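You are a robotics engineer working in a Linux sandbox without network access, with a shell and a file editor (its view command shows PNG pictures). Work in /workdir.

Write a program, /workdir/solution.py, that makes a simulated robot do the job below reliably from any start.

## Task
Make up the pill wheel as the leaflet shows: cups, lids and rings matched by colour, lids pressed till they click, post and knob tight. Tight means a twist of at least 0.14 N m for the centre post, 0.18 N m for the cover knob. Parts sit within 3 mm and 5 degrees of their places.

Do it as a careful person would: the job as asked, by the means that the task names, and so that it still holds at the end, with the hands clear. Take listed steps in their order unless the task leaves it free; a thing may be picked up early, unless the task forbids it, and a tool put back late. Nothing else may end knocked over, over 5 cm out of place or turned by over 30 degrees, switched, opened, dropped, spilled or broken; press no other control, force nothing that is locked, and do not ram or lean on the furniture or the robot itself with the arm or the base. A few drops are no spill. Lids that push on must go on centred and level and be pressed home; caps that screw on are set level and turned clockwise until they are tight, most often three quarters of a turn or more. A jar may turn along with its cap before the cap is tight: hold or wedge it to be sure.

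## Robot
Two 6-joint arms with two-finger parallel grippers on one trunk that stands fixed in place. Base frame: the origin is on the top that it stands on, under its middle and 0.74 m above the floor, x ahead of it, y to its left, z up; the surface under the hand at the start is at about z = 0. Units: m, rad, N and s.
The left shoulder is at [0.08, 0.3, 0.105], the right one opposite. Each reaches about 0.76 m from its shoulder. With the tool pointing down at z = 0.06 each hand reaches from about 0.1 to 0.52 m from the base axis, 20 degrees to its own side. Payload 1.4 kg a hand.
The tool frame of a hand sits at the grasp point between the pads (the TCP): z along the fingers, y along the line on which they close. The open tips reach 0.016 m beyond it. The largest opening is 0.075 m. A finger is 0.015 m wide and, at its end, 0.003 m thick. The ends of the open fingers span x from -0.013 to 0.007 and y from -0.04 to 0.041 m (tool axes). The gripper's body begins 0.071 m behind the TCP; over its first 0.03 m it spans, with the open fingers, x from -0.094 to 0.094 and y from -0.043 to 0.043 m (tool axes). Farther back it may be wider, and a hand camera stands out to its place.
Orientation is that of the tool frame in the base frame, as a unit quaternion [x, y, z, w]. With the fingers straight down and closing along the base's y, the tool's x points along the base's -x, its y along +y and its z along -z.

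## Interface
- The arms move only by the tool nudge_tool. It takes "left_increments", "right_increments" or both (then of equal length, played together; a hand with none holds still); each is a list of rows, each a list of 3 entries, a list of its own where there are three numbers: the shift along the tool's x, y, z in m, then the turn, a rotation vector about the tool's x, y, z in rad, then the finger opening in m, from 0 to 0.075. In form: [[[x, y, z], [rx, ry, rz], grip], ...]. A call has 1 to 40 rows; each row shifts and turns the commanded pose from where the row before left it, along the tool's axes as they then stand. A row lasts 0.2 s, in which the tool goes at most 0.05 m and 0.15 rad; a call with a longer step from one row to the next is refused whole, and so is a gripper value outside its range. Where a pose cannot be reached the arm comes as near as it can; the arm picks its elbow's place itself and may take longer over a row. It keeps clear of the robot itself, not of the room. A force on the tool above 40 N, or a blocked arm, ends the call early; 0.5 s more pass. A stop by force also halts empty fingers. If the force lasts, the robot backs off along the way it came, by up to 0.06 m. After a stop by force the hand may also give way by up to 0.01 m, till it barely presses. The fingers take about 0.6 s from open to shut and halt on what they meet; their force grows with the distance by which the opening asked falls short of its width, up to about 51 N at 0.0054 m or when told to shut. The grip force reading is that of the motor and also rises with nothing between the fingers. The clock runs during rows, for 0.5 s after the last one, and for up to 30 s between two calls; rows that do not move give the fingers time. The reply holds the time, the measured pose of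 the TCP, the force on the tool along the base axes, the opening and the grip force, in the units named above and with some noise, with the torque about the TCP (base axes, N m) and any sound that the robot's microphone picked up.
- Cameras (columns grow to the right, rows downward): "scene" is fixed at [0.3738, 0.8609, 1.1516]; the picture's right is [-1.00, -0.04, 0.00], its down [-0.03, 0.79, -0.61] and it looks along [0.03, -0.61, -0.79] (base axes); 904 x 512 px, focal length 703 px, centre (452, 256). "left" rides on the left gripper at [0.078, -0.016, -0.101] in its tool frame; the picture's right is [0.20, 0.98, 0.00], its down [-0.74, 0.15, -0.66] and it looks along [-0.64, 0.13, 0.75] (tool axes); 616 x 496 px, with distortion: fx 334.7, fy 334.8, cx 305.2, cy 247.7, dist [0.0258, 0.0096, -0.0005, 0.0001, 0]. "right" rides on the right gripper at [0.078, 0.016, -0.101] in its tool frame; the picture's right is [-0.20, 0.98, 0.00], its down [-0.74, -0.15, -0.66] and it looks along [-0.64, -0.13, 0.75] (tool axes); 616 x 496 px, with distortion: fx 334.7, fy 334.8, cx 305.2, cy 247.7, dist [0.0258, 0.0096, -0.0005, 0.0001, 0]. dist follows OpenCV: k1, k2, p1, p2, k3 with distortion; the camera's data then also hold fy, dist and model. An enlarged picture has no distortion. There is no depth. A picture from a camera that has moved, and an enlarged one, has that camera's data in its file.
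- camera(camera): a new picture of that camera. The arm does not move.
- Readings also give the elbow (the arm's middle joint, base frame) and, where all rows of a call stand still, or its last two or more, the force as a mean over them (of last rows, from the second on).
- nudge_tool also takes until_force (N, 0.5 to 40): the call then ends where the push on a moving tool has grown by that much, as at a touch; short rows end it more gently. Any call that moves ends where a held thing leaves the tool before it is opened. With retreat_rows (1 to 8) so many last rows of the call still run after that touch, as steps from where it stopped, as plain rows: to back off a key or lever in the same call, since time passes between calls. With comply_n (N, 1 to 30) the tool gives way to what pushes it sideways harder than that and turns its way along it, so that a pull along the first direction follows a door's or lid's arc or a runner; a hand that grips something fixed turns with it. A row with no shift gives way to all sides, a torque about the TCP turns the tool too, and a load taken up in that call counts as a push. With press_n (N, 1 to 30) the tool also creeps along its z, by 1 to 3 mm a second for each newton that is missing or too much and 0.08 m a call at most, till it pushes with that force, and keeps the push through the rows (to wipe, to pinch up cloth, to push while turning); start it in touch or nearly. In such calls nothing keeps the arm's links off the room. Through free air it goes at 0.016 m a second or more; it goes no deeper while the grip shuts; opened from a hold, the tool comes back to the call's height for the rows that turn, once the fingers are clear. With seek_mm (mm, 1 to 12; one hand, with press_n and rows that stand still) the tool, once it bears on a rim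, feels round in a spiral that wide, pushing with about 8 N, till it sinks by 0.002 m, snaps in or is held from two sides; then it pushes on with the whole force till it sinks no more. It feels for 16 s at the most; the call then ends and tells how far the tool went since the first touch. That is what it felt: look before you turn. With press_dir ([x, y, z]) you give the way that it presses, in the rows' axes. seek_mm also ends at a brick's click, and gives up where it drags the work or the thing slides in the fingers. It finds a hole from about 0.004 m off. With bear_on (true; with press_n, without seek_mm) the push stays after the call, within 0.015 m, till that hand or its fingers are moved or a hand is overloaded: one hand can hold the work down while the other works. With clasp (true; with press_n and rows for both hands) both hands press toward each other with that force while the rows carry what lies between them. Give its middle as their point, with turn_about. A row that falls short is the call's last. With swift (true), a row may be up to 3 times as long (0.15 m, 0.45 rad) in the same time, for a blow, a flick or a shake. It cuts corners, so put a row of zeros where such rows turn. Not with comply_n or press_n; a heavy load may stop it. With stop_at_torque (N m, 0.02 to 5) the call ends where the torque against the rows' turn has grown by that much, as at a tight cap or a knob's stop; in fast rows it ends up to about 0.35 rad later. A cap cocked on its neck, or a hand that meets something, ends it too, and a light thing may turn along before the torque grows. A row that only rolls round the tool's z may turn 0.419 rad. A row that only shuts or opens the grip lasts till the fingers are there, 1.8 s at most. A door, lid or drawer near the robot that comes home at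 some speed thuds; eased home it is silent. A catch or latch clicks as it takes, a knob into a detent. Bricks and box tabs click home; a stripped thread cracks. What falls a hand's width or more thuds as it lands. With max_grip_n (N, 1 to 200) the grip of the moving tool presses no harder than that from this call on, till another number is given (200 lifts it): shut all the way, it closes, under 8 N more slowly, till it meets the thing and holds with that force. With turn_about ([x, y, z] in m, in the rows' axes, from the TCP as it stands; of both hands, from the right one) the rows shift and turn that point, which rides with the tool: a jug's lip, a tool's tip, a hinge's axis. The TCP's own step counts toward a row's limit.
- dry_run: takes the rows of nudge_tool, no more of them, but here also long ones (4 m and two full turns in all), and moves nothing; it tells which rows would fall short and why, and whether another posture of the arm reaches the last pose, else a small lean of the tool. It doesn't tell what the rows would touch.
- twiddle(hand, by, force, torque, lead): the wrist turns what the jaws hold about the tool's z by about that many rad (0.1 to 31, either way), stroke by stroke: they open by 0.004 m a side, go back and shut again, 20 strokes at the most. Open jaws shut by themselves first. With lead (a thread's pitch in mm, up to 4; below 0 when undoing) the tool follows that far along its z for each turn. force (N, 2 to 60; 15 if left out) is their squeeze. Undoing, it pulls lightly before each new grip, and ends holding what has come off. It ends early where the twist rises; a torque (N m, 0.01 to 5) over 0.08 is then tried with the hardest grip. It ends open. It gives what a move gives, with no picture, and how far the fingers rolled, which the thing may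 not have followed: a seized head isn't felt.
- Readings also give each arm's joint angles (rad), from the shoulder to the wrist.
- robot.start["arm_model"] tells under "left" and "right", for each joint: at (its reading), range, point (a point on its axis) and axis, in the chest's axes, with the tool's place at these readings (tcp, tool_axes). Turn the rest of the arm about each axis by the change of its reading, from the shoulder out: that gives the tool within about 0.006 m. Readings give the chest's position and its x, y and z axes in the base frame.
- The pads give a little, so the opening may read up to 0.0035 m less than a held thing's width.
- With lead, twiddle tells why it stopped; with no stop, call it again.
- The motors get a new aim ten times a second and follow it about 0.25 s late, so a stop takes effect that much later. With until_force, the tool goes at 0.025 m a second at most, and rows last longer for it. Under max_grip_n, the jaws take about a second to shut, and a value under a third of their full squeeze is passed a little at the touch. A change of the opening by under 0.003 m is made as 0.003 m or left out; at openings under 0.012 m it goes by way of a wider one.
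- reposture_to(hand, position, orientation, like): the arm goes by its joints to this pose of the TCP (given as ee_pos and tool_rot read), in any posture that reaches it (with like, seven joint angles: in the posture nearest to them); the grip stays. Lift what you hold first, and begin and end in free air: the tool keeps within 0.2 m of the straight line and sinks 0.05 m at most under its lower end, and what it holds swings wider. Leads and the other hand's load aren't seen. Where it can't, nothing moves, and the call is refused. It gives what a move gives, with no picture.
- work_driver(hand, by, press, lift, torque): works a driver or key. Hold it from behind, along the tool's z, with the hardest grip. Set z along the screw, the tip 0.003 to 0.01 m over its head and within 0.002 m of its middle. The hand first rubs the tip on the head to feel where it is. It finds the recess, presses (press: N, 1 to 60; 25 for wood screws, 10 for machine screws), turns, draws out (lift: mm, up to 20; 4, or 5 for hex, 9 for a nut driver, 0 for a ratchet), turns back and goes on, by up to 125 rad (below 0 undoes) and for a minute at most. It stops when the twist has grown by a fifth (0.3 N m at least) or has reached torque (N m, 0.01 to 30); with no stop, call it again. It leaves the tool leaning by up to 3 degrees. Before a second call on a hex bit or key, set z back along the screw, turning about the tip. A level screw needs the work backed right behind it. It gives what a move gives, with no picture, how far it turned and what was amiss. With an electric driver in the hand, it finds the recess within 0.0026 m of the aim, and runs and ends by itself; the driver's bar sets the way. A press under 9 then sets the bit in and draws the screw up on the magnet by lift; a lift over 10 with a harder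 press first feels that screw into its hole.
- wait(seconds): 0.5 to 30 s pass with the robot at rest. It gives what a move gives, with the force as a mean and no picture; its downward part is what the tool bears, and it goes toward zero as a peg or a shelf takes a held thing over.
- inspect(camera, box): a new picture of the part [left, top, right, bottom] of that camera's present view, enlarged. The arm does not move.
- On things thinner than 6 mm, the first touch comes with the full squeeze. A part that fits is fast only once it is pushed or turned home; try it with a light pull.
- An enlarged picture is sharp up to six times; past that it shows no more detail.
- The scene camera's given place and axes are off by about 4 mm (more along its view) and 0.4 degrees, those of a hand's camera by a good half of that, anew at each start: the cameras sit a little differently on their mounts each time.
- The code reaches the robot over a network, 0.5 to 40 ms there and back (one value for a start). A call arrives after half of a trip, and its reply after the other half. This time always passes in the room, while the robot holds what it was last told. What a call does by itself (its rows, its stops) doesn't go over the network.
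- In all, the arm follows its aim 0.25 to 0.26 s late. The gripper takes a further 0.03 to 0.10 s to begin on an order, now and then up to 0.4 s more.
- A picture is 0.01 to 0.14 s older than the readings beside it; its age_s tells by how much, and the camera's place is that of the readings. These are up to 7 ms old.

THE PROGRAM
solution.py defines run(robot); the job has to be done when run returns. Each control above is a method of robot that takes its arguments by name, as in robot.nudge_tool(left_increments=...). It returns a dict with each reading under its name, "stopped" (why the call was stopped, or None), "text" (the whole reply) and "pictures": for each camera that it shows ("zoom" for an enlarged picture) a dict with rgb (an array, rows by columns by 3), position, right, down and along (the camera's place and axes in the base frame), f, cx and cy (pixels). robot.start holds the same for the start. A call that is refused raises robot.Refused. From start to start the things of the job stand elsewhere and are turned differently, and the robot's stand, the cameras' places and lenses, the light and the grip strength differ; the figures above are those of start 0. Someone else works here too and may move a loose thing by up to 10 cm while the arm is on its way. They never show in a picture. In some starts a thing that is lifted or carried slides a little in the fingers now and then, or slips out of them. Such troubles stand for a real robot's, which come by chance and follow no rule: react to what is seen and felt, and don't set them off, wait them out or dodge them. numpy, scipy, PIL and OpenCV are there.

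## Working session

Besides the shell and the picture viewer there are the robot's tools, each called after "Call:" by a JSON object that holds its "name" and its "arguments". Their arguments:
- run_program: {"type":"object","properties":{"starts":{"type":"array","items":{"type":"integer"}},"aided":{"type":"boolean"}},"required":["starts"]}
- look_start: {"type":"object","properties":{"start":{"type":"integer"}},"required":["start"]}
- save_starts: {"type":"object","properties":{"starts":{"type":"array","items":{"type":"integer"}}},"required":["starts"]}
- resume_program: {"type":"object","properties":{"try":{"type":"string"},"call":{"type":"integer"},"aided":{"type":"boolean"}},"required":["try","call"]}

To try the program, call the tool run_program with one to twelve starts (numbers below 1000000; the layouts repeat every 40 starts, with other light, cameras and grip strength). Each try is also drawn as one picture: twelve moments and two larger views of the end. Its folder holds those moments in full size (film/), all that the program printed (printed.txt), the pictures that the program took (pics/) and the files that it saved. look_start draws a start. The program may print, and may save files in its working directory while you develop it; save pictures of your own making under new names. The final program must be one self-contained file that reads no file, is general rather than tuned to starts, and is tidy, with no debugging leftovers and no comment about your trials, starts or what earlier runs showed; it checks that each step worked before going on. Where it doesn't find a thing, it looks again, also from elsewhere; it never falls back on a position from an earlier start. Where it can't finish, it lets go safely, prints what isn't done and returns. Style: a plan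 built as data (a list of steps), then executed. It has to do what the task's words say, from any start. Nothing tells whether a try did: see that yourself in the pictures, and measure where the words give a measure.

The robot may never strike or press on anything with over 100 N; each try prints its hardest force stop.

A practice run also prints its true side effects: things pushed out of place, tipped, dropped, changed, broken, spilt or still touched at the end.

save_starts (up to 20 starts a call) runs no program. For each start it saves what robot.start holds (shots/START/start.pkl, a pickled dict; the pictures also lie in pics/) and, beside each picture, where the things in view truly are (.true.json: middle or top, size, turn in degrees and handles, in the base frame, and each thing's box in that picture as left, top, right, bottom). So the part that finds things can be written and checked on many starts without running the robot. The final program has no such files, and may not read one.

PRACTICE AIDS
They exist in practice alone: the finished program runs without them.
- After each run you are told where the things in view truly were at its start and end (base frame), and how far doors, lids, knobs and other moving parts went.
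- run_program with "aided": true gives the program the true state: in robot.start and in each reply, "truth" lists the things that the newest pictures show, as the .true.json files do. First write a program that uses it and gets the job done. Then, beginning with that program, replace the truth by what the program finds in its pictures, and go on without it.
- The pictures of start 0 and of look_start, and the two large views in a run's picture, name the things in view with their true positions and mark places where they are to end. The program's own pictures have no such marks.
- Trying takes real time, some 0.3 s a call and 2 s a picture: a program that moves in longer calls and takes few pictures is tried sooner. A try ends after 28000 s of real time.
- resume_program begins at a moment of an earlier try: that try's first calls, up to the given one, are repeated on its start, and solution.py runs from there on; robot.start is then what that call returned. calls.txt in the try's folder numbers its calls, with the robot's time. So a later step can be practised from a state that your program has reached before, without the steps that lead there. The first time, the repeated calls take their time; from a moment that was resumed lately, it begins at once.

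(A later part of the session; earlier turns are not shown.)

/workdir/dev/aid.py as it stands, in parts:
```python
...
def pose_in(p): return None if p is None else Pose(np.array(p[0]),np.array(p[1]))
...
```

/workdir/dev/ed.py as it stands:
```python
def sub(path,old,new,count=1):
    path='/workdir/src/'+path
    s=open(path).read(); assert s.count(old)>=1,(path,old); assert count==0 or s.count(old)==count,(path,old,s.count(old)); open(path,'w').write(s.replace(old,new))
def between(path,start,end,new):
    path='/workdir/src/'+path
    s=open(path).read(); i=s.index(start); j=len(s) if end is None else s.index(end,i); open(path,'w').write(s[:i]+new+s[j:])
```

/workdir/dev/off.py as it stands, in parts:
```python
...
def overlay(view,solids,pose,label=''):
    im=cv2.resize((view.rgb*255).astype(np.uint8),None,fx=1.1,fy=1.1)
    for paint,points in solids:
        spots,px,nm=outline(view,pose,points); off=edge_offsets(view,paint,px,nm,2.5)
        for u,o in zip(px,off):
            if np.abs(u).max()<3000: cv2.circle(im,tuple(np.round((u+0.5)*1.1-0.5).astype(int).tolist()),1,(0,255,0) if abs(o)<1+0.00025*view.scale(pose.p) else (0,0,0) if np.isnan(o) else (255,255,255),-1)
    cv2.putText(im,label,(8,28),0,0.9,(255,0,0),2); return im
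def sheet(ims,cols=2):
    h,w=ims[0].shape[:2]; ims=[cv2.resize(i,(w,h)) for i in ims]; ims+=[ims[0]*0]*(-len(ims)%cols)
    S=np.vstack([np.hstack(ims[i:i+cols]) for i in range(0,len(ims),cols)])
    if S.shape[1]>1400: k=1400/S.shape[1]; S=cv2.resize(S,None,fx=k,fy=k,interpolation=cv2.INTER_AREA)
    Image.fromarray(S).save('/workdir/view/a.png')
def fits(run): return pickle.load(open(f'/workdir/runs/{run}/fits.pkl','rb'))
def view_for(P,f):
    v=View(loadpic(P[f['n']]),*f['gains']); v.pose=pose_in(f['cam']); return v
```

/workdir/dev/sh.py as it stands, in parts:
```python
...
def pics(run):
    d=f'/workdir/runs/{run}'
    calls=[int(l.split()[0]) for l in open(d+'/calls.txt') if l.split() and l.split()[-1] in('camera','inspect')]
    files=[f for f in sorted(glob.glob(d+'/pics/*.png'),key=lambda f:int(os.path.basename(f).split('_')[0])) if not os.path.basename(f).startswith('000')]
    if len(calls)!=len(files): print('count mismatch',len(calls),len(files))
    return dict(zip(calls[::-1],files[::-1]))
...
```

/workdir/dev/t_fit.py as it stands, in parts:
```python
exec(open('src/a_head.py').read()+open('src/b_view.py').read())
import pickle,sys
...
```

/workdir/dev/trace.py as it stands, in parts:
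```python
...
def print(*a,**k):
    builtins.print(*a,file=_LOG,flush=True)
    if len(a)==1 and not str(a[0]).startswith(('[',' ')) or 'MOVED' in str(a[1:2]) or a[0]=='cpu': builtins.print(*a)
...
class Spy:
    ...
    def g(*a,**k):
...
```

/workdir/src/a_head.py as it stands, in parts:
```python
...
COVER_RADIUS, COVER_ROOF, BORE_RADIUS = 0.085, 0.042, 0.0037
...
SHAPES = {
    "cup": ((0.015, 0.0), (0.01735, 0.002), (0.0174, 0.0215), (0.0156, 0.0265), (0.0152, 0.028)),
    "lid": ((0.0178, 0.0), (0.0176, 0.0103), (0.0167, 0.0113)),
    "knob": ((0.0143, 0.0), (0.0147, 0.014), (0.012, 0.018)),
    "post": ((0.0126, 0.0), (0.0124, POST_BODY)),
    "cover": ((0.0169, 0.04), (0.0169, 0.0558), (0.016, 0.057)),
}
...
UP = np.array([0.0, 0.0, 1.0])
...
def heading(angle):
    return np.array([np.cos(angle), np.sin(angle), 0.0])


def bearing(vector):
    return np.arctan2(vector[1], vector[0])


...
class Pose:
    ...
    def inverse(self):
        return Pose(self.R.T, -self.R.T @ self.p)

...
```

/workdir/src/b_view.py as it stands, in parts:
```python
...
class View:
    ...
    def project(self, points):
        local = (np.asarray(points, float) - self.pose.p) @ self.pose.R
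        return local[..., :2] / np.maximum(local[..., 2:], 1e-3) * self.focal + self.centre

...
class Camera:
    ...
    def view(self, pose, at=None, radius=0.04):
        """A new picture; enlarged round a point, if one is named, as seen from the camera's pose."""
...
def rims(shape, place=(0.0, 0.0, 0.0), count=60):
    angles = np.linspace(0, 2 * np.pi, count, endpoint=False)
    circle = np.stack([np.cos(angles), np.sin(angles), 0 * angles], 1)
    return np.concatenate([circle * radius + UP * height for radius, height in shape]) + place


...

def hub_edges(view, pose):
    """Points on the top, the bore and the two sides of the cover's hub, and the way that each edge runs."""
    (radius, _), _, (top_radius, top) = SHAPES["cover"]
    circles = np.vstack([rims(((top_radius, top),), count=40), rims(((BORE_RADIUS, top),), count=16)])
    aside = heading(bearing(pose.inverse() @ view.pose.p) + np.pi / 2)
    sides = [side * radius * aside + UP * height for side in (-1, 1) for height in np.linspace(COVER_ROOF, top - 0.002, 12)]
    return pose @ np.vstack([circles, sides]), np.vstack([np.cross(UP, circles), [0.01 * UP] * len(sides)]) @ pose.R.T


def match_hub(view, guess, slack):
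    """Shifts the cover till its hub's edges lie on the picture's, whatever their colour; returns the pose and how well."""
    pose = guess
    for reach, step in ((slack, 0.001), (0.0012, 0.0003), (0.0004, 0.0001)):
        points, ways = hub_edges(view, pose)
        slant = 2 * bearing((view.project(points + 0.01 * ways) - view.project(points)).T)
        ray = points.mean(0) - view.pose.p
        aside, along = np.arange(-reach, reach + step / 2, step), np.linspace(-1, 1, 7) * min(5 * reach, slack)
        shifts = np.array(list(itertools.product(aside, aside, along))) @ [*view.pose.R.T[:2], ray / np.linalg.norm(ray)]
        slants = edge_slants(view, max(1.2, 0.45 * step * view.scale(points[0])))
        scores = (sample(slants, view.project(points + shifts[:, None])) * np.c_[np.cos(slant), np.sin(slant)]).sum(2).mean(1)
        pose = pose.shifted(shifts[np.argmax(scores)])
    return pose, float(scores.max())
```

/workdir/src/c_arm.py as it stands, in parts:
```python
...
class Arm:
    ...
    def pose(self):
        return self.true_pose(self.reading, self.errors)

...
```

```bash
cd /workdir && ls; ls runs 2>/dev/null | tail -20; cat dev/off.py dev/tr.sh dev/ov.py dev/ms.py dev/ed.py dev/res.sh; sed -n 1,200p dev/mock.py
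```

```text
__pycache__
dev
old
pics
runs
shots
solution.py
src
start0
view
025_start11
026_start25
027_start25
028_start25
029_start10
029_start14
029_start16
029_start19
029_start23
029_start3
029_start31
029_start32
034_start10
034_start1022
034_start1023
034_start1026
034_start1047
034_start1071
034_start1074
034_start16
"""Offline helpers: load a run's checkpoint and pictures."""
import sys,glob,json,pickle,os
sys.path.insert(0,'/workdir/dev')
from sh import pics
from PIL import Image
exec(''.join(open(f).read() for f in sorted(glob.glob('/workdir/src/*.py'))+['/workdir/dev/aid.py']))
def loadpic(f):
    d=json.load(open(f.replace('.png','.json'))); d['rgb']=np.array(Image.open(f).convert('RGB')); return d
class Fake:
    Refused=RuntimeError
    def dry_run(s,**k): return {'text':''}
    def __init__(s,n): s.start=pickle.load(open(f'/workdir/shots/{n%40}/start.pkl','rb'))
def table_of(run,ck):
    st=eval(open(f'/workdir/runs/{run}/ck_{ck}.txt').read())
    table=Table(Fake(int(run.split('start')[1]))); table.wheel=pose_in(st['wheel']); table.leaflet=pose_in(st['leaflet'])
    for t,(p,f) in zip(table.things,st['things']): t.pose=pose_in(p); t.fitted=f
    table.ground=st['ground']
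    for a,d in zip(table.arms,st['arms']):
        a.errors=np.array(d['errors']); a.calibrated=d['cal']; a.gap=d['gap']; a.load=None if d['load'] is None else table.things[d['load']]; a.hold=pose_in(d['hold']); a.mount=pose_in(d['mount']); a.mount_shift=np.array(d['shift'])
    return table
def view_of(arm,f):
    v=View(loadpic(f),arm.camera.gains); arm.reading=v.pose@arm.mount.inverse(); v.pose=arm.pose@arm.lens(arm.errors); return v
def overlay(view,solids,pose,label=''):
    im=cv2.resize((view.rgb*255).astype(np.uint8),None,fx=1.1,fy=1.1)
    for paint,points in solids:
        spots,px,nm=outline(view,pose,points); off=edge_offsets(view,paint,px,nm,2.5)
        for u,o in zip(px,off):
            if np.abs(u).max()<3000: cv2.circle(im,tuple(np.round((u+0.5)*1.1-0.5).astype(int).tolist()),1,(0,255,0) if abs(o)<1+0.00025*view.scale(pose.p) else (0,0,0) if np.isnan(o) else (255,255,255),-1)
    cv2.putText(im,label,(8,28),0,0.9,(255,0,0),2); return im
def sheet(ims,cols=2):
    h,w=ims[0].shape[:2]; ims=[cv2.resize(i,(w,h)) for i in ims]; ims+=[ims[0]*0]*(-len(ims)%cols)
    S=np.vstack([np.hstack(ims[i:i+cols]) for i in range(0,len(ims),cols)])
    if S.shape[1]>1400: k=1400/S.shape[1]; S=cv2.resize(S,None,fx=k,fy=k,interpolation=cv2.INTER_AREA)
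    Image.fromarray(S).save('/workdir/view/a.png')
def fits(run): return pickle.load(open(f'/workdir/runs/{run}/fits.pkl','rb'))
def view_for(P,f):
    v=View(loadpic(P[f['n']]),*f['gains']); v.pose=pose_in(f['cam']); return v
#!/bin/bash
# tr.sh run pattern before after
grep -v "^      \|stops so far" /workdir/runs/$1/trace.txt | grep -m${5:-1} -B$3 -A$4 "$2" | cut -c1-210
exec(open('/workdir/dev/off.py').read())
ims=[]
for a in sys.argv[2:]:
    run,_,ns=a.partition(':'); P=pics(run); F=fits(run)
    for n in map(int,ns.split(',')):
        f=[f for f in F if f['n']==n]
        if f: f=max(f,key=lambda f:f['share']); ims.append(overlay(view_for(P,f),f['solids'],pose_in(f['pose']),'%s:%d %.2f'%(run[9:],n,f['share'])))
        else: ims.append(overlay(View(loadpic(P[n])),[],None,'%s:%d'%(run[9:],n)))
sheet(ims,int(sys.argv[1]))
import sys; sys.path.insert(0,'/workdir/dev')
from sh import *
ims=[]
for a in sys.argv[2:]:
    run,_,cs=a.partition(':'); P=pics(run+'/' if False else run)
    for c in cs.split(','):
        lo,_,hi=c.partition('-')
        for n in sorted(P):
            if int(lo.rstrip('z'))<=n<=int((hi or lo).rstrip('z')) and (not c.endswith('z') or 'zoom' in P[n]):
                im=np.array(Image.open(P[n]).convert('RGB')); k=616/im.shape[1]; im=cv2.resize(im,None,fx=k,fy=k,interpolation=cv2.INTER_AREA)[:496]
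                im=np.vstack([im,np.zeros((496-len(im),616,3),np.uint8)]); cv2.putText(im,f"{run[9:]}:{n}",(8,28),0,0.9,(255,0,0),2); ims.append(im)
cols=int(sys.argv[1]); ims+=[ims[0]*0]*(-len(ims)%cols)
S=np.vstack([np.hstack(ims[i:i+cols]) for i in range(0,len(ims),cols)])
if S.shape[1]>1400: k=1400/S.shape[1]; S=cv2.resize(S,None,fx=k,fy=k,interpolation=cv2.INTER_AREA)
Image.fromarray(S).save('/workdir/view/a.png')
def sub(path,old,new,count=1):
    path='/workdir/src/'+path
    s=open(path).read(); assert s.count(old)>=1,(path,old); assert count==0 or s.count(old)==count,(path,old,s.count(old)); open(path,'w').write(s.replace(old,new))
def between(path,start,end,new):
    path='/workdir/src/'+path
    s=open(path).read(); i=s.index(start); j=len(s) if end is None else s.index(end,i); open(path,'w').write(s[:i]+new+s[j:])
#!/bin/bash
# usage: res.sh checkpoint-file dev-file...
cd /workdir; ck=$1; shift; (cat src/*.py dev/aid.py; echo "CK=$(cat $ck)"; cat "$@") > solution.py; python -m py_compile solution.py
import sys,time,io,contextlib
import glob,json,pickle
exec(''.join(open(f).read() for f in sorted(glob.glob('/workdir/src/*.py'))))
np.set_printoptions(precision=2,suppress=True,linewidth=170)
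LAY=pickle.load(open('/workdir/dev/layouts.pkl','rb'))
class R:
    Refused=RuntimeError
    def dry_run(s,**k): STATE['dry']=STATE.get('dry',0)+1; assert 0<len(list(k.values())[0])<=40; return {'text':''}
    def __init__(s,n): s.start=pickle.load(open(f'/workdir/shots/{n}/start.pkl','rb'))
LOG=[]; STATE={}
def play(self,rows,**o):
    table=STATE['table']; room=Room(table,self,right_now=True) if len(rows)>6 and STATE.get('go') else None
    for sh,rv,g in rows:
        self.reading=self.reading@Pose(turn(rv),np.array(sh))
        if self.reserve(self.pose)<0.005: STATE['limit']=STATE.get('limit',0)+1
        if room is not None:
            c=room.at(self.pose,self.gap,None if self.load is None else self.hold@self.load.shell); STATE['clear']=min(STATE.get('clear',1),c)
        if self.load is not None and self.load.kind=='cup': STATE['tilt']=max(STATE.get('tilt',0),(self.pose@self.hold).tilt)
    STATE['rows']=STATE.get('rows',0)+len(rows); self.opening=self.gap
    return 'stop_at_torque' in o
Arm.play=play; Arm.grips=lambda s,t:True; Arm.look=lambda s,*a,**k:None
def press(self,force,depth=0.012,**o):
    t=self.load; self.clicked|=force>10
    if t is not None:
        P=self.pose@self.hold; table=STATE['table']
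        z=(table.wheel@table.seat(t))[2]+(ENTRY if span(P.p,table.wheel@table.seat(t))>0.004 else REST)[t.kind] if span(P.p,table.wheel.p)<0.08 else (0 if P.tilt<0.4 else t.width/2)
        self.reading=self.reading.shifted(UP*(z-P.p[2]))
Arm.press=press
pinpoint=lambda v,t,g,s,h=():(g,1.0); seen_in_hand=lambda a:None; track_wheel=lambda t,a:True; examine_post=lambda t:None; survey=lambda t,e:None
find_leaflet=lambda *a:None; height_on_axis=lambda table,t:STATE.get('h',0.0); check_seat=lambda *a:None
_take=take
def take(table,arm,thing,way):
    r=Room(table,arm,thing,thing.pose); g=grasp_pose(thing,thing.pose,*way)
    LOG.append(f"{thing.paint[:3]}{thing.kind[:3]}:{arm.side[0]}{np.degrees(way[1]):.0f}/{r.at(g,thing.width+2*LEEWAY)*1000:.0f}"); _take(table,arm,thing,way)
_go=go
def go(table,arm,goal):
    STATE['go']=True
    try: _go(table,arm,goal)
    finally: STATE['go']=False
def build(n,seed=None):
    L=LAY[n]; table=Table(R(n)); STATE.clear(); STATE['table']=table; LOG.clear()
    table.wheel=standing(*L['wheel']); table.leaflet=standing(*L['leaflet'])
    for t in table.things:
        p,a=L[str(t)]; t.pose=standing(p) if a is None else lying(t,p,a); table.ground.append(list(p[:2]))
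    for a in table.arms: a.calibrated=True
    return table
def shove(table,rng,which):
    for _ in range(200):
        d=rng.uniform(0.05,0.1)*heading(rng.uniform(0,7)); t=None if which=='wheel' else which
        p=(table.wheel.p if t is None else t.middle)+d; rad=0.1 if t is None else t.radius
        w=table.wheel
        if t is None: table.wheel=None
        P=table.pillars(without=t); table.wheel=w
        if (np.linalg.norm(P[:,:2]-p[:2],axis=1)-P[:,2]).min()>rad+0.01 and table.gap_to_leaflet(np.array([[p[0],p[1],0,rad]]))>0.01 and span(p,table.left.root)<0.75:
            if t is None: table.wheel=w.shifted(d)
            else: t.pose=t.pose.shifted(d)
            return d
def one(arg):
    n,mode=arg; t0=time.time(); table=build(n); rng=np.random.default_rng(n+1000*len(mode)); out=io.StringIO()
    if mode.startswith('wheel'): shove(table,rng,'wheel')
    with contextlib.redirect_stdout(out):
        try:
            table.scene.look=lambda:None; look_round(table,None); LOG.append('start:x0/%.0f'%(STATE['clear']*1000))
            undone=carry_out(table,assembly(table))
        except Trouble as e: print('EXC',e); undone=[1]
    msgs=sorted(set(l for l in out.getvalue().split('\n') if l and 'height' not in l))
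    hard=[l for l in LOG if int(l.split('/')[1])<9 or abs(int(l.split(':')[1][1:].split('/')[0]))>45]
    return f"{n:2d} {'FAIL' if undone else 'ok  '} r={span(table.wheel.p,table.left.root):.2f} takes={len(LOG)} rows={STATE['rows']} dry={STATE.get('dry')} clear={STATE.get('clear',1)*1000:.0f} tilt={np.degrees(STATE.get('tilt',0)):.0f} lim={STATE.get('limit',0)} {time.time()-t0:.0f}s {' '.join(hard)} {msgs or ''}"
if __name__=='__main__':
    from multiprocessing import Pool
    mode=sys.argv[1]; ns=[int(a) for a in sys.argv[2:]] or range(40)
    with Pool(2) as p:
        for l in p.imap(one,[(n,mode) for n in ns]): print(l,flush=True)
```

```bash
cd /workdir && cat > dev/hub2.py <<'EOF'
exec(open('/workdir/dev/off.py').read())
runs=[os.path.basename(r) for r in sorted(glob.glob('runs/0*')) if os.path.exists(r+'/fits.pkl')]
print(runs)
for run in runs:
    P=pics(run); F=fits(run)
    for f in F:
        if f['solids'][0][0]=='white' and f['who'][0]=='height_on_axis':
            v=view_for(P,f); g=pose_in(f['guess']); out=[]
            for r in (0.016,0.0163,0.0165,0.0167):
                SHAPES['cover']=((0.0169,0.04),(0.0169,0.0558),(r,0.057))
                p,s=match_hub(v,g,0.006); out.append(f"{(p.p-g.p)*1000} {s:.2f}")
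            print(run,f['n'],'old',(pose_in(f['pose']).p-g.p)*1000,'%.2f'%f['share'],'|',' | '.join(out))
EOF
python dev/hub2.py; grep -n "cover" runs/034_start1023/trace.txt | tail -30 | cut -c1-200;  grep -n "cover" runs/034_start1071/trace.txt | tail -30 | cut -c1-200
```

```text
['034_start10', '034_start1022', '034_start1023', '034_start1026', '034_start1047', '034_start1071', '034_start1074', '034_start16']
034_start10 1039 old [-1.36 -0.26 -0.46] 0.95 | [-5.05 -0.75  5.1 ] 0.69 | [-4.12 -0.73  3.31] 0.77 | [-3.47 -0.64  2.15] 0.79 | [-2.8  -0.55  1.  ] 0.79
034_start1026 1291 old [-0.91  1.49 -0.93] 0.91 | [-4.8   2.36  4.22] 0.74 | [-4.07  2.23  3.13] 0.83 | [-3.39  2.09  1.99] 0.84 | [-2.71  1.96  0.85] 0.85
034_start1047 1051 old [-0.29 -0.05 -0.29] 1.00 | [-3.64  0.33  3.77] 0.80 | [-3.13  0.37  3.34] 0.86 | [-2.41  0.39  2.21] 0.87 | [-1.71  0.31  1.08] 0.86
034_start1074 1104 old [-0.4  -0.63 -0.03] 0.98 | [-3.13  0.39  3.41] 0.80 | [-2.44  0.04  2.34] 0.83 | [-1.74 -0.22  1.26] 0.84 | [-1.09 -0.46  0.12] 0.82
034_start16 906 old [0. 0. 0.] 0.00 | [-2.5   0.78  3.02] 0.74 | [-1.93  0.74  2.65] 0.83 | [-1.31  0.61  1.45] 0.84 | [-0.62  0.55  0.31] 0.83
034_start16 910 old [-0.04  0.07  0.02] 0.80 | [-2.48 -1.71  3.47] 0.69 | [-2.3  -1.57  3.67] 0.76 | [-1.4  -1.04  1.96] 0.77 | [-0.91 -0.55  0.81] 0.76
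18:       cover: off [ 8.65  4.12 -0.95] tilt 0/0
211:[ 808  908.1s] recover
260:[ 975 1097.9s] place cover
261:[ 977 1097.9s]  take left cover (-0.1908 1.1300 0.0000)
262:[ 980 1102.5s]     -> pin cover shift [-11.56  -4.5    4.28] share 0.69 hollow 1.00
264:[ 987 1109.7s]    -> cover: off [ 13.17   0.76 -11.1 ] tilt 0/0 open 0.0328 seen False
266:[ 996 1120.5s]  take left cover (5.6380 0.0000 0.0000)
267:[ 999 1123.9s]     -> pin cover shift [ 1.92 -3.54  2.64] share 0.27 hollow 1.07
268:put the cover on: the cover is not where it was
269:[ 999 1123.9s] recover
273:[1008 1130.1s] place cover
274:[1010 1130.1s]  take left cover (5.6412 0.0000 0.0000)
275:[1013 1136.4s]     -> pin cover shift [ 4.44 -4.46  1.81] share 0.28 hollow 1.04
276:put the cover on: the cover is not where it was
277:[1013 1136.4s] recover
281:[1022 1142.6s] place cover
282:[1024 1142.6s]  take left cover (5.6412 0.0000 0.0000)
283:[1027 1148.8s]     -> pin cover shift [ 4.67 -5.33  1.84] share 0.28 hollow 1.05
284:put the cover on: the cover is not where it was
285:[1027 1148.8s] recover
289:[1037 1156.0s] place cover
290:[1039 1156.0s]  take left cover (5.6412 0.0000 0.0000)
291:[1042 1162.2s]     -> pin cover shift [ 4.42 -4.56  1.57] share 0.27 hollow 1.04
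292:put the cover on: the cover is not where it was
293:[1042 1162.2s] recover
297:[1052 1169.2s] place cover
298:[1054 1169.2s]  take left cover (5.6412 0.0000 0.0000)
299:[1057 1175.5s]     -> pin cover shift [ 4.34 -5.2   2.27] share 0.30 hollow 1.05
300:put the cover on: the cover is not where it was
301:Not done: put the cover on, set the knob on, screw the knob tight
18:       cover: off [-41.07  -2.21  -1.45] tilt 0/0
258:[1138 1264.1s] place cover
259:[1141 1264.1s]  take left cover (-0.2369 1.1900 0.0040)
260:[1144 1269.5s]     -> pin cover shift [-14.99   2.07   2.11] share 0.42 hollow 1.01
261:put the cover on: the cover is not where it was
262:[1144 1269.5s] recover
266:[1146 1269.5s] place cover
267:[1149 1269.5s]  take left cover (-0.2370 1.1900 0.0040)
268:[1152 1272.4s]     -> pin cover shift [-20.77  -0.4    0.47] share 0.41 hollow 1.06
269:put the cover on: the cover is not where it was
270:[1152 1272.4s] recover
274:[1155 1273.4s] place cover
275:[1158 1273.4s]  take left cover (-0.2368 1.1900 0.0040)
276:[1161 1275.8s]     -> pin cover shift [-24.36   0.3    1.41] share 0.52 hollow 1.01
278:put the cover on: the fingers missed the cover
279:[1168 1284.7s] recover
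280:[1170 1287.4s] place cover
281:[1173 1287.4s]  take left cover (-0.0624 1.2200 0.0070)
282:[1176 1289.8s]     -> pin cover shift [-16.91   1.47   1.82] share 0.33 hollow 1.03
283:put the cover on: the cover is not where it was
284:[1176 1289.8s] recover
288:[1178 1289.8s] place cover
289:[1181 1289.8s]  take left cover (-0.2370 1.1900 0.0040)
290:[1184 1292.7s]     -> pin cover shift [-16.94   5.9    1.15] share 0.30 hollow 1.03
291:put the cover on: the cover is not where it was
292:Not done: put the cover on, set the knob on, screw the knob tight
```

```bash
cd /workdir && cp -r src old/src_034 && cat > /tmp/e.py <<'EOF'
import sys; sys.path.insert(0,'/workdir/dev')
from ed import *
sub('a_head.py','''"cover": ((0.0169, 0.04), (0.0169, 0.0558), (0.016, 0.057)),''','''"cover": ((0.0168, COVER_ROOF), (0.0168, 0.057)),  # its hub''')
sub('b_view.py','''    (radius, _), _, (top_radius, top) = SHAPES["cover"]
    circles = np.vstack([rims(((top_radius, top),), count=40),''','''    radius, top = SHAPES["cover"][-1]
    circles = np.vstack([rims(((radius, top),), count=40),''')
EOF
python /tmp/e.py; cat > dev/hub2.py <<'EOF'
exec(open('/workdir/dev/off.py').read())
runs=[os.path.basename(r) for r in sorted(glob.glob('runs/0*')) if os.path.exists(r+'/fits.pkl')]
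for run in runs:
    P=pics(run); F=fits(run); seen=set()
    for f in F:
        if f['solids'][0][0]=='white' and f['who'][0]!='pinpoint':
            v=view_for(P,f); g=pose_in(f['guess'])
            p,s=match_hub(v,g,0.006)
            print(run[9:],f['n'],f['who'][0][:6],'old',((pose_in(f['pose'])@[0,0,.05]-g@[0,0,.05])*1000).round(1),'%.2f'%f['share'],'|',((p.p-g.p)*1000).round(1),'%.2f'%s)
EOF
python dev/hub2.py; cat dev/sv3.py
```

```text
10 1001 seen_i old [-0.6  0.8  5.7] 0.53 | [-3.6  0.7  4.8] 0.73
10 1007 seen_i old [0.2 0.3 1.1] 0.48 | [-0.8  0.3 -3.4] 0.69
10 1020 seen_i old [ 0.8 -0.  -0.7] 0.50 | [ 2.4 -0.4 -2.3] 0.80
10 1025 seen_i old [ 1. -0. -1.] 0.54 | [-2.9  0.8  4.4] 0.74
10 1039 height old [-1.4 -0.3 -0.5] 0.95 | [-2.8 -0.4  1. ] 0.74
1023 985 seen_i old [0. 0. 0.] 0.00 | [-7.3 -2.2  9.1] 0.24
1023 991 seen_i old [-0.6 -0.1 -1.4] 0.45 | [ 2.2 -0.4 -2.5] 0.41
1026 1246 seen_i old [ 1.3  0.1 -4.4] 0.60 | [ 1.5  0.2 -4.9] 0.70
1026 1252 seen_i old [ 1.3 -0.  -2.1] 0.56 | [ 1.   0.3 -1.8] 0.69
1026 1269 seen_i old [ 2.7 -0.  -5.1] 0.54 | [ 4.2 -0.2 -6. ] 0.80
1026 1275 seen_i old [ 0.7 -0.  -1.1] 0.44 | [ 2.9 -0.2 -2.8] 0.75
1026 1291 height old [-0.9  1.5 -0.9] 0.91 | [-2.7  2.   0.9] 0.82
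1047 1014 seen_i old [-0.2  0.  -0.1] 0.20 | [ 0.3 -0.3 -2.3] 0.28
1047 1020 seen_i old [1.  0.  1.1] 0.25 | [-1.4  0.3 -0.3] 0.34
1047 1032 seen_i old [ 0.7  0.1 -6.2] 0.17 | [ 1.5 -0.1 -1.3] 0.81
1047 1037 seen_i old [ 0.   0.1 -0.3] 0.48 | [ 1.1 -0.  -0.8] 0.79
1047 1051 height old [-0.3 -0.  -0.3] 1.00 | [-1.5  0.1  0.4] 0.83
1074 1069 seen_i old [ 0.1 -0.1 -0.4] 0.56 | [-4.6  0.6  5.7] 0.77
1074 1075 seen_i old [ 0.1 -0.1  0. ] 0.59 | [-1.1  0.5  1.6] 0.76
1074 1089 seen_i old [ 0.2 -0.1  0.8] 0.45 | [ 1.6 -0.3 -0.4] 0.81
1074 1094 seen_i old [ 0.5 -0.2  0.1] 0.60 | [ 1.6 -0.3 -0.3] 0.71
1074 1104 height old [-0.4 -0.6 -0. ] 0.98 | [-1.1 -0.4  0.1] 0.77
16 869 seen_i old [-1.2 -0.1 -2.6] 0.54 | [-3.6  0.2  0.4] 0.74
16 874 seen_i old [ 0.6 -0.1 -0.8] 0.54 | [-2.5  0.6  3. ] 0.72
16 888 seen_i old [ 0.1 -0.1 -0.9] 0.50 | [ 2.  -0.5 -2.6] 0.79
16 893 seen_i old [ 0.2 -0.2 -1.2] 0.42 | [-3.7  0.5  3.8] 0.78
16 906 height old [0. 0. 0.] 0.00 | [-0.6  0.7  0.3] 0.78
16 910 height old [-0.   0.1  0. ] 0.80 | [-1.  -0.6  0.7] 0.71
exec(open('/workdir/dev/off.py').read())
from multiprocessing import Pool
LAY=pickle.load(open('/workdir/dev/layouts.pkl','rb'))
class Rob:
    def __init__(s,n): s.start=pickle.load(open(f'/workdir/shots/{n}/start.pkl','rb')); s.n=0
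    def camera(s,camera): return {'pictures':{camera:s.start['pictures'][camera]}}
    def inspect(s,camera,box):
        s.n+=1; p=dict(s.start['pictures'][camera]); l,t,r,b=map(int,box); H,W=p['rgb'].shape[:2]; k=min(3,W/(r-l))
        p['rgb']=cv2.resize(p['rgb'][t:b,l:r],None,fx=k,fy=k,interpolation=cv2.INTER_CUBIC); p['f']*=k; p['cx']=(p['cx']-l+0.5)*k-0.5; p['cy']=(p['cy']-t+0.5)*k-0.5
        return {'pictures':{'zoom':p}}
def one(n):
    r=Rob(n); table=Table(r); v=table.scene.look(); find_leaflet(table,v); survey(table,table.scene); L=LAY[n%40]
    T={t['name']:t for t in json.load(open(f'/workdir/shots/{n}/pics/000_scene.true.json'))['things']}; free=in_plain_sight(table,v)
    out=[]
    if table.leaflet is None: out.append('NO leaflet')
    elif span(table.leaflet.p,L['leaflet'][0])>0.03: out.append('leaflet off %.0f'%(1000*span(table.leaflet.p,L['leaflet'][0])))
    if table.wheel is None: out.append('NO wheel')
    for th in table.things:
        t=T.get(tname(th)); p=np.array(L[str(th)][0])
        if th.pose is None:
            if t and 'box' in t and v.shows(p,0.02) and sample(free,v.project(p+rims(((0.02,0.01),)))).min()>0.5: out.append('no '+str(th))
        elif span(th.middle,t['centre'] if t else p)>0.06: out.append('WRONG %s %s'%(th,th.middle))
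    e=[th.middle-T[tname(th)]['centre'] for th in table.things if th.pose is not None and tname(th) in T]
    if e and np.linalg.norm(np.median(e,0))>0.018: out.append('camera %s'%(np.median(e,0)*1000).round())
    if len(out)<2 and not any(o[:2] in('NO','WR','le','ca') for o in out): out=[]
    return n,r.n,out
if __name__=='__main__':
    with Pool(2) as p:
        for n,k,out in p.imap(one,[int(a) for a in sys.argv[1:]] or list(range(40))+list(range(1000,1080))):
            if out or k>24: print(n,k,out,flush=True)
```

```bash
cd /workdir && cat > dev/hub2.py <<'EOF'
exec(open('/workdir/dev/off.py').read())
runs=[os.path.basename(r) for r in sorted(glob.glob('runs/0*')) if os.path.exists(r+'/fits.pkl')]
for run in runs:
    P=pics(run); F=fits(run); seen=set()
    for f in F:
        if f['solids'][0][0]=='white' and f['who'][0]=='seen_in_hand':
            v=view_for(P,f); g=pose_in(f['guess'])
            p,s=match_hub(v,g,0.008); m=[0,0,.05]
            print(run[9:],f['n'],'guess',(g@m*1000).round(1),'old',(pose_in(f['pose'])@m*1000).round(1),'%.2f'%f['share'],'|',(p@m*1000).round(1),'%.2f'%s)
EOF
python dev/hub2.py; for r in 10 1026 1047 1074 16; do echo == $r; grep "touch cover" runs/034_start$r/trace.txt | cut -c1-120; done
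```

```text
10 1001 guess [ 1.9  0.  12.4] old [ 1.3  0.8 18.2] 0.53 | [-1.6  0.7 17.2] 0.73
10 1007 guess [ 2.6  0.  16.2] old [ 2.7  0.3 17.3] 0.48 | [ 0.6  0.8 14.4] 0.67
10 1020 guess [ 1.6 -0.   9.8] old [ 2.4 -0.   9.1] 0.50 | [ 4.  -0.4  7.5] 0.80
10 1025 guess [ 1.6 -0.   9.8] old [ 2.5 -0.   8.8] 0.54 | [-1.4  0.8 14.2] 0.74
1023 985 guess [ 5.2  0.  11.9] old [ 5.2  0.  11.9] 0.00 | [-0.1  2.1 17.5] 0.29
1023 991 guess [ 5.2  0.  11.9] old [ 4.6 -0.1 10.6] 0.45 | [ 7.3 -0.4  9.4] 0.41
1026 1246 guess [ 4.1 -0.  13.9] old [5.4 0.1 9.4] 0.60 | [5.6 0.2 8.9] 0.70
1026 1252 guess [ 4.4 -0.  11. ] old [ 5.7 -0.   8.9] 0.56 | [5.4 0.3 9.2] 0.69
1026 1269 guess [ 0.5  0.  13.9] old [ 3.2 -0.   8.8] 0.54 | [ 4.9 -0.2  7.9] 0.80
1026 1275 guess [ 2.1  0.  10.6] old [ 2.8 -0.   9.5] 0.44 | [ 4.9 -0.2  7.8] 0.75
1047 1014 guess [ 5.1  0.  11.1] old [ 4.9  0.  11.1] 0.20 | [13.2 -0.4 15.6] 0.37
1047 1020 guess [ 5.1  0.  11.1] old [ 6.   0.  12.2] 0.25 | [-8.6  0.2 14.3] 0.37
1047 1032 guess [ 2.  -0.   8.4] old [2.7 0.1 2.2] 0.17 | [ 3.1 -0.   7.6] 0.81
1047 1037 guess [ 2.  -0.   8.4] old [2.  0.1 8.1] 0.48 | [ 3.1 -0.   7.6] 0.79
1074 1069 guess [ 1.7 -0.  10.8] old [ 1.9 -0.1 10.4] 0.56 | [-2.8  0.6 16.5] 0.77
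1074 1075 guess [ 1.8 -0.  10.5] old [ 1.9 -0.1 10.5] 0.59 | [ 0.7  0.5 12.1] 0.76
1074 1089 guess [ 1.7  0.  12.6] old [ 1.9 -0.1 13.4] 0.45 | [ 3.2 -0.3 12.2] 0.81
1074 1094 guess [ 1.7  0.  12.6] old [ 2.2 -0.2 12.7] 0.60 | [ 3.2 -0.3 12.3] 0.71
16 869 guess [ 1.5  0.  13.6] old [ 0.3 -0.1 11. ] 0.54 | [-2.1  0.2 13.9] 0.75
16 874 guess [-0.2  0.  11.9] old [ 0.3 -0.1 11. ] 0.54 | [-2.8  0.5 14.9] 0.72
16 888 guess [ 1.3 -0.   9.5] old [ 1.4 -0.1  8.6] 0.50 | [ 3.2 -0.5  6.8] 0.79
16 893 guess [ 1.3 -0.   9.5] old [ 1.5 -0.2  8.3] 0.42 | [ 2.5 -0.2  7.9] 0.72
== 10
[1035 1163.3s]     -> touch cover [0.6 0. ] at [ 0.62 -0.26  1.04]
== 1026
[1287 1341.2s]     -> touch cover [0.6 0. ] at [ 0.8   0.94 -2.36]
== 1047
[1047 1121.4s]     -> touch cover [0.6 0. ] at [-0.24 -0.14 -0.85]
== 1074
[1100 1185.3s]     -> touch cover [0.6 0. ] at [-0.47 -0.59 -0.  ]
== 16
[ 902  990.9s]     -> touch cover [0.6 0. ] at [-0.85  0.94 -1.96]
```

```bash
cd /workdir && cat > dev/hubov.py <<'EOF'
exec(open('/workdir/dev/off.py').read())
ims=[]
for a in sys.argv[2:]:
    run,_,ns=a.partition(':'); P=pics(run); F=fits(run)
    for n in map(int,ns.split(',')):
        f=[f for f in F if f['n']==n and f['solids'][0][0]=='white'][0]; v=view_for(P,f); p,s=match_hub(v,pose_in(f['guess']),0.008)
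        im=overlay(v,[],None,'%s:%d %.2f'%(run[9:],n,s))
        for u in v.project(hub_edges(v,p)[0]): cv2.circle(im,tuple(np.round((u+0.5)*1.1-0.5).astype(int).tolist()),2,(255,0,0),-1)
        ims.append(im)
sheet(ims,int(sys.argv[1]))
EOF
python dev/hubov.py 2 034_start10:1020,1025 034_start16:888,893
```

```text
(no output)
```

View /workdir/view/a.png

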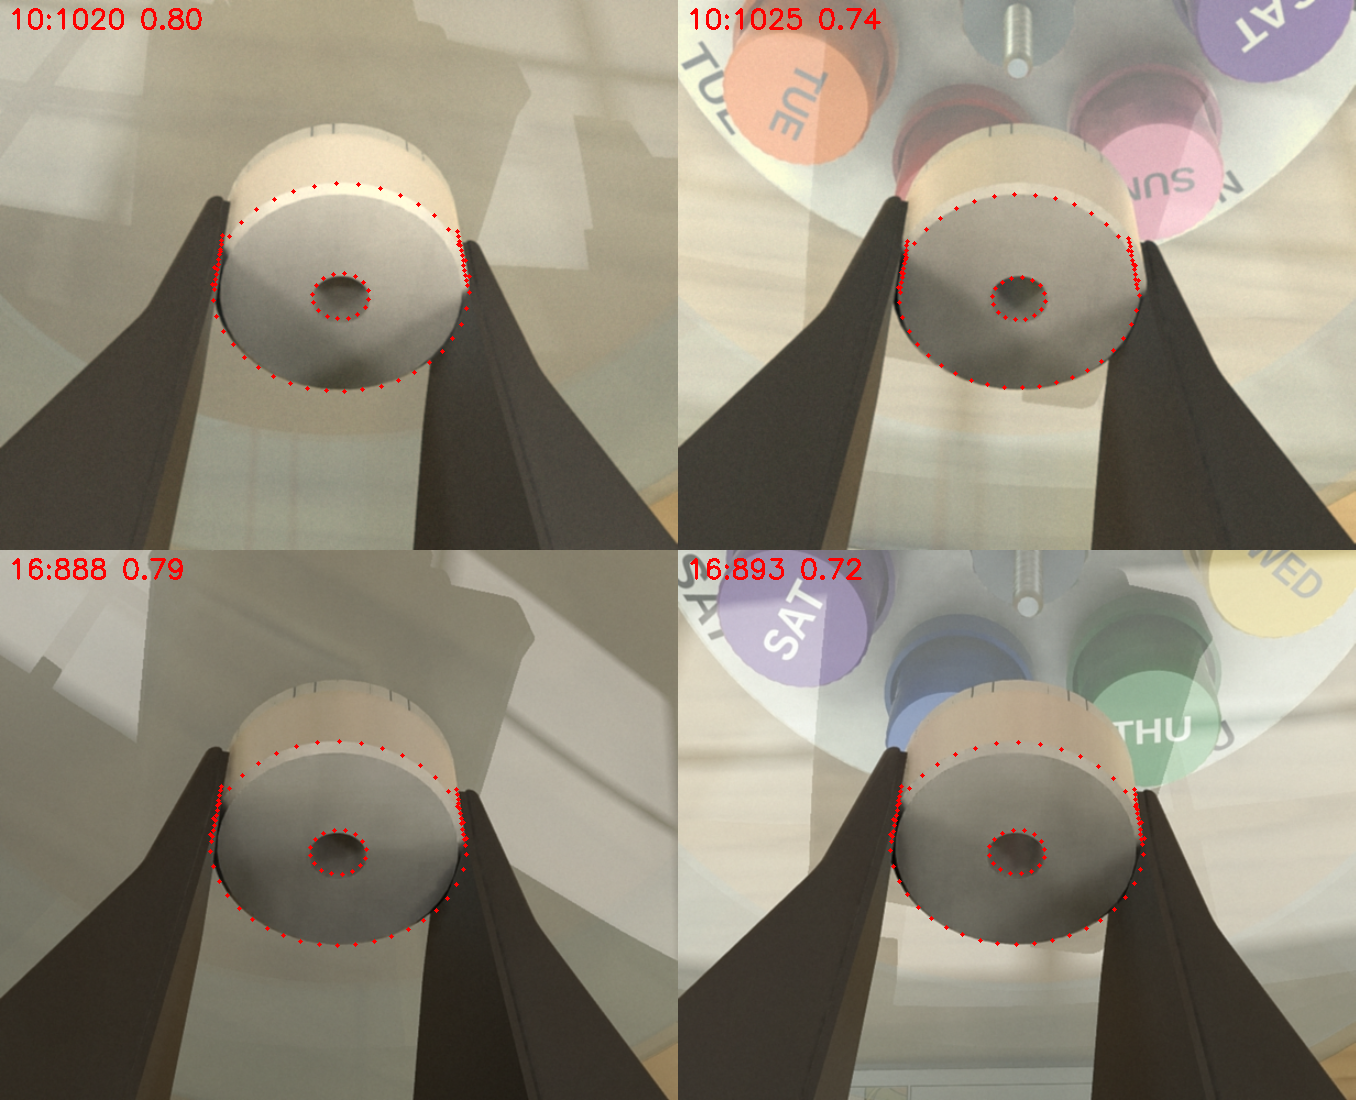

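```bash
cd /workdir && cat > /tmp/e.py <<'EOF'
import sys; sys.path.insert(0,'/workdir/dev')
from ed import *
sub('a_head.py','''"cover": ((0.0168, COVER_ROOF), (0.0168, 0.057)),  # its hub''','''"cover": ((0.0169, 0.04), (0.0169, 0.0558), (0.0158, 0.057)),  # its hub''')
between('b_view.py','def hub_edges','def match_hub','''def hub_edges(view, pose):
    """Points on the edges of the cover's hub that the camera can see, and the way that each edge runs."""
    foot, (radius, shoulder), top = SHAPES["cover"]
    near = heading(bearing(pose.inverse() @ view.pose.p))
    flank = rims((foot, (radius, shoulder)), count=32)
    circles = np.vstack([rims((top,), count=32), rims(((BORE_RADIUS, top[1]),), count=12), flank[flank @ near > 0]])
    sides = [side * radius * np.cross(UP, near) + UP * height for side in (-1, 1) for height in np.linspace(COVER_ROOF, shoulder, 8)]
    return pose @ np.vstack([circles, sides]), np.vstack([np.cross(UP, circles), [0.01 * UP] * len(sides)]) @ pose.R.T


''')
EOF
python /tmp/e.py; cat > dev/hub2.py <<'EOF'
exec(open('/workdir/dev/off.py').read())
runs=[os.path.basename(r) for r in sorted(glob.glob('runs/0*')) if os.path.exists(r+'/fits.pkl')]
D=[]
for run in runs:
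    P=pics(run); F=fits(run); seen=set()
    for f in F:
        if f['solids'][0][0]=='white' and f['who'][0]!='pinpoint': D.append((run,f,view_for(P,f)))
for foot,top,bore in [(0.04,0.0158,0.0037),(0.042,0.0158,0.0037),(0.04,0.016,0.0037),(0.04,0.0156,0.0037),(0.04,0.0158,0.0035)]:
    SHAPES['cover']=((0.0169,foot),(0.0169,0.0558),(top,0.057)); BORE_RADIUS=bore; S=[];H=[];Z=[]
    for run,f,v in D:
        g=pose_in(f['guess']); p,s=match_hub(v,g,0.008); m=[0,0,.05]
        if s>0.5:
            S.append(s)
            if f['who'][0]=='height_on_axis': H.append((p.p-g.p)[2]*1000)
            else: Z.append((p@m)[2]*1000)
    print(foot,top,bore,'score %.3f min %.2f'%(np.mean(S),min(S)),np.round(H,1),np.round(Z,1))
EOF
python dev/hub2.py
```

```text
0.04 0.0158 0.0037 score 0.753 min 0.67 [1.4 1.3 0.9 0.5 0.1 1.9] [11.4 10.7  8.4  8.3  7.9  8.2  8.   7.9  7.3  7.3 10.8  9.6 11.9 11.9 10.4 10.2  7.5  8.1]
0.042 0.0158 0.0037 score 0.693 min 0.55 [1.9 1.8 0.9 1.  0.6 2.4] [12.8 10.1  7.3  7.2  7.4  7.7  7.6  7.5  7.3  6.2  9.2  9.6 11.4 11.4  8.2  9.2  7.   7.6]
0.04 0.016 0.0037 score 0.764 min 0.68 [0.8 1.3 0.4 0.5 0.8 1.9] [11.4 10.7  8.9  8.9  8.5  8.2  8.   8.5  8.4  7.8 11.3 10.1 13.1 13.  10.4 10.8  8.1  8.1]
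0.04 0.0156 0.0037 score 0.707 min 0.63 [2.1 1.3 1.4 1.6 0.6 1.7] [11.4 11.3  7.2  7.8  7.9  8.2  7.4  7.9  6.2  6.2  9.6  9.6 11.9 11.3 10.5 10.3  7.   7. ]
0.04 0.0158 0.0035 score 0.739 min 0.64 [2.1 1.3 0.2 0.5 1.4 1.9] [11.4 10.7  8.4  8.4  7.9  8.2  8.1  7.5  7.3  7.3 10.8  9.6 12.5 12.  10.4 10.2  7.   8.1]
```

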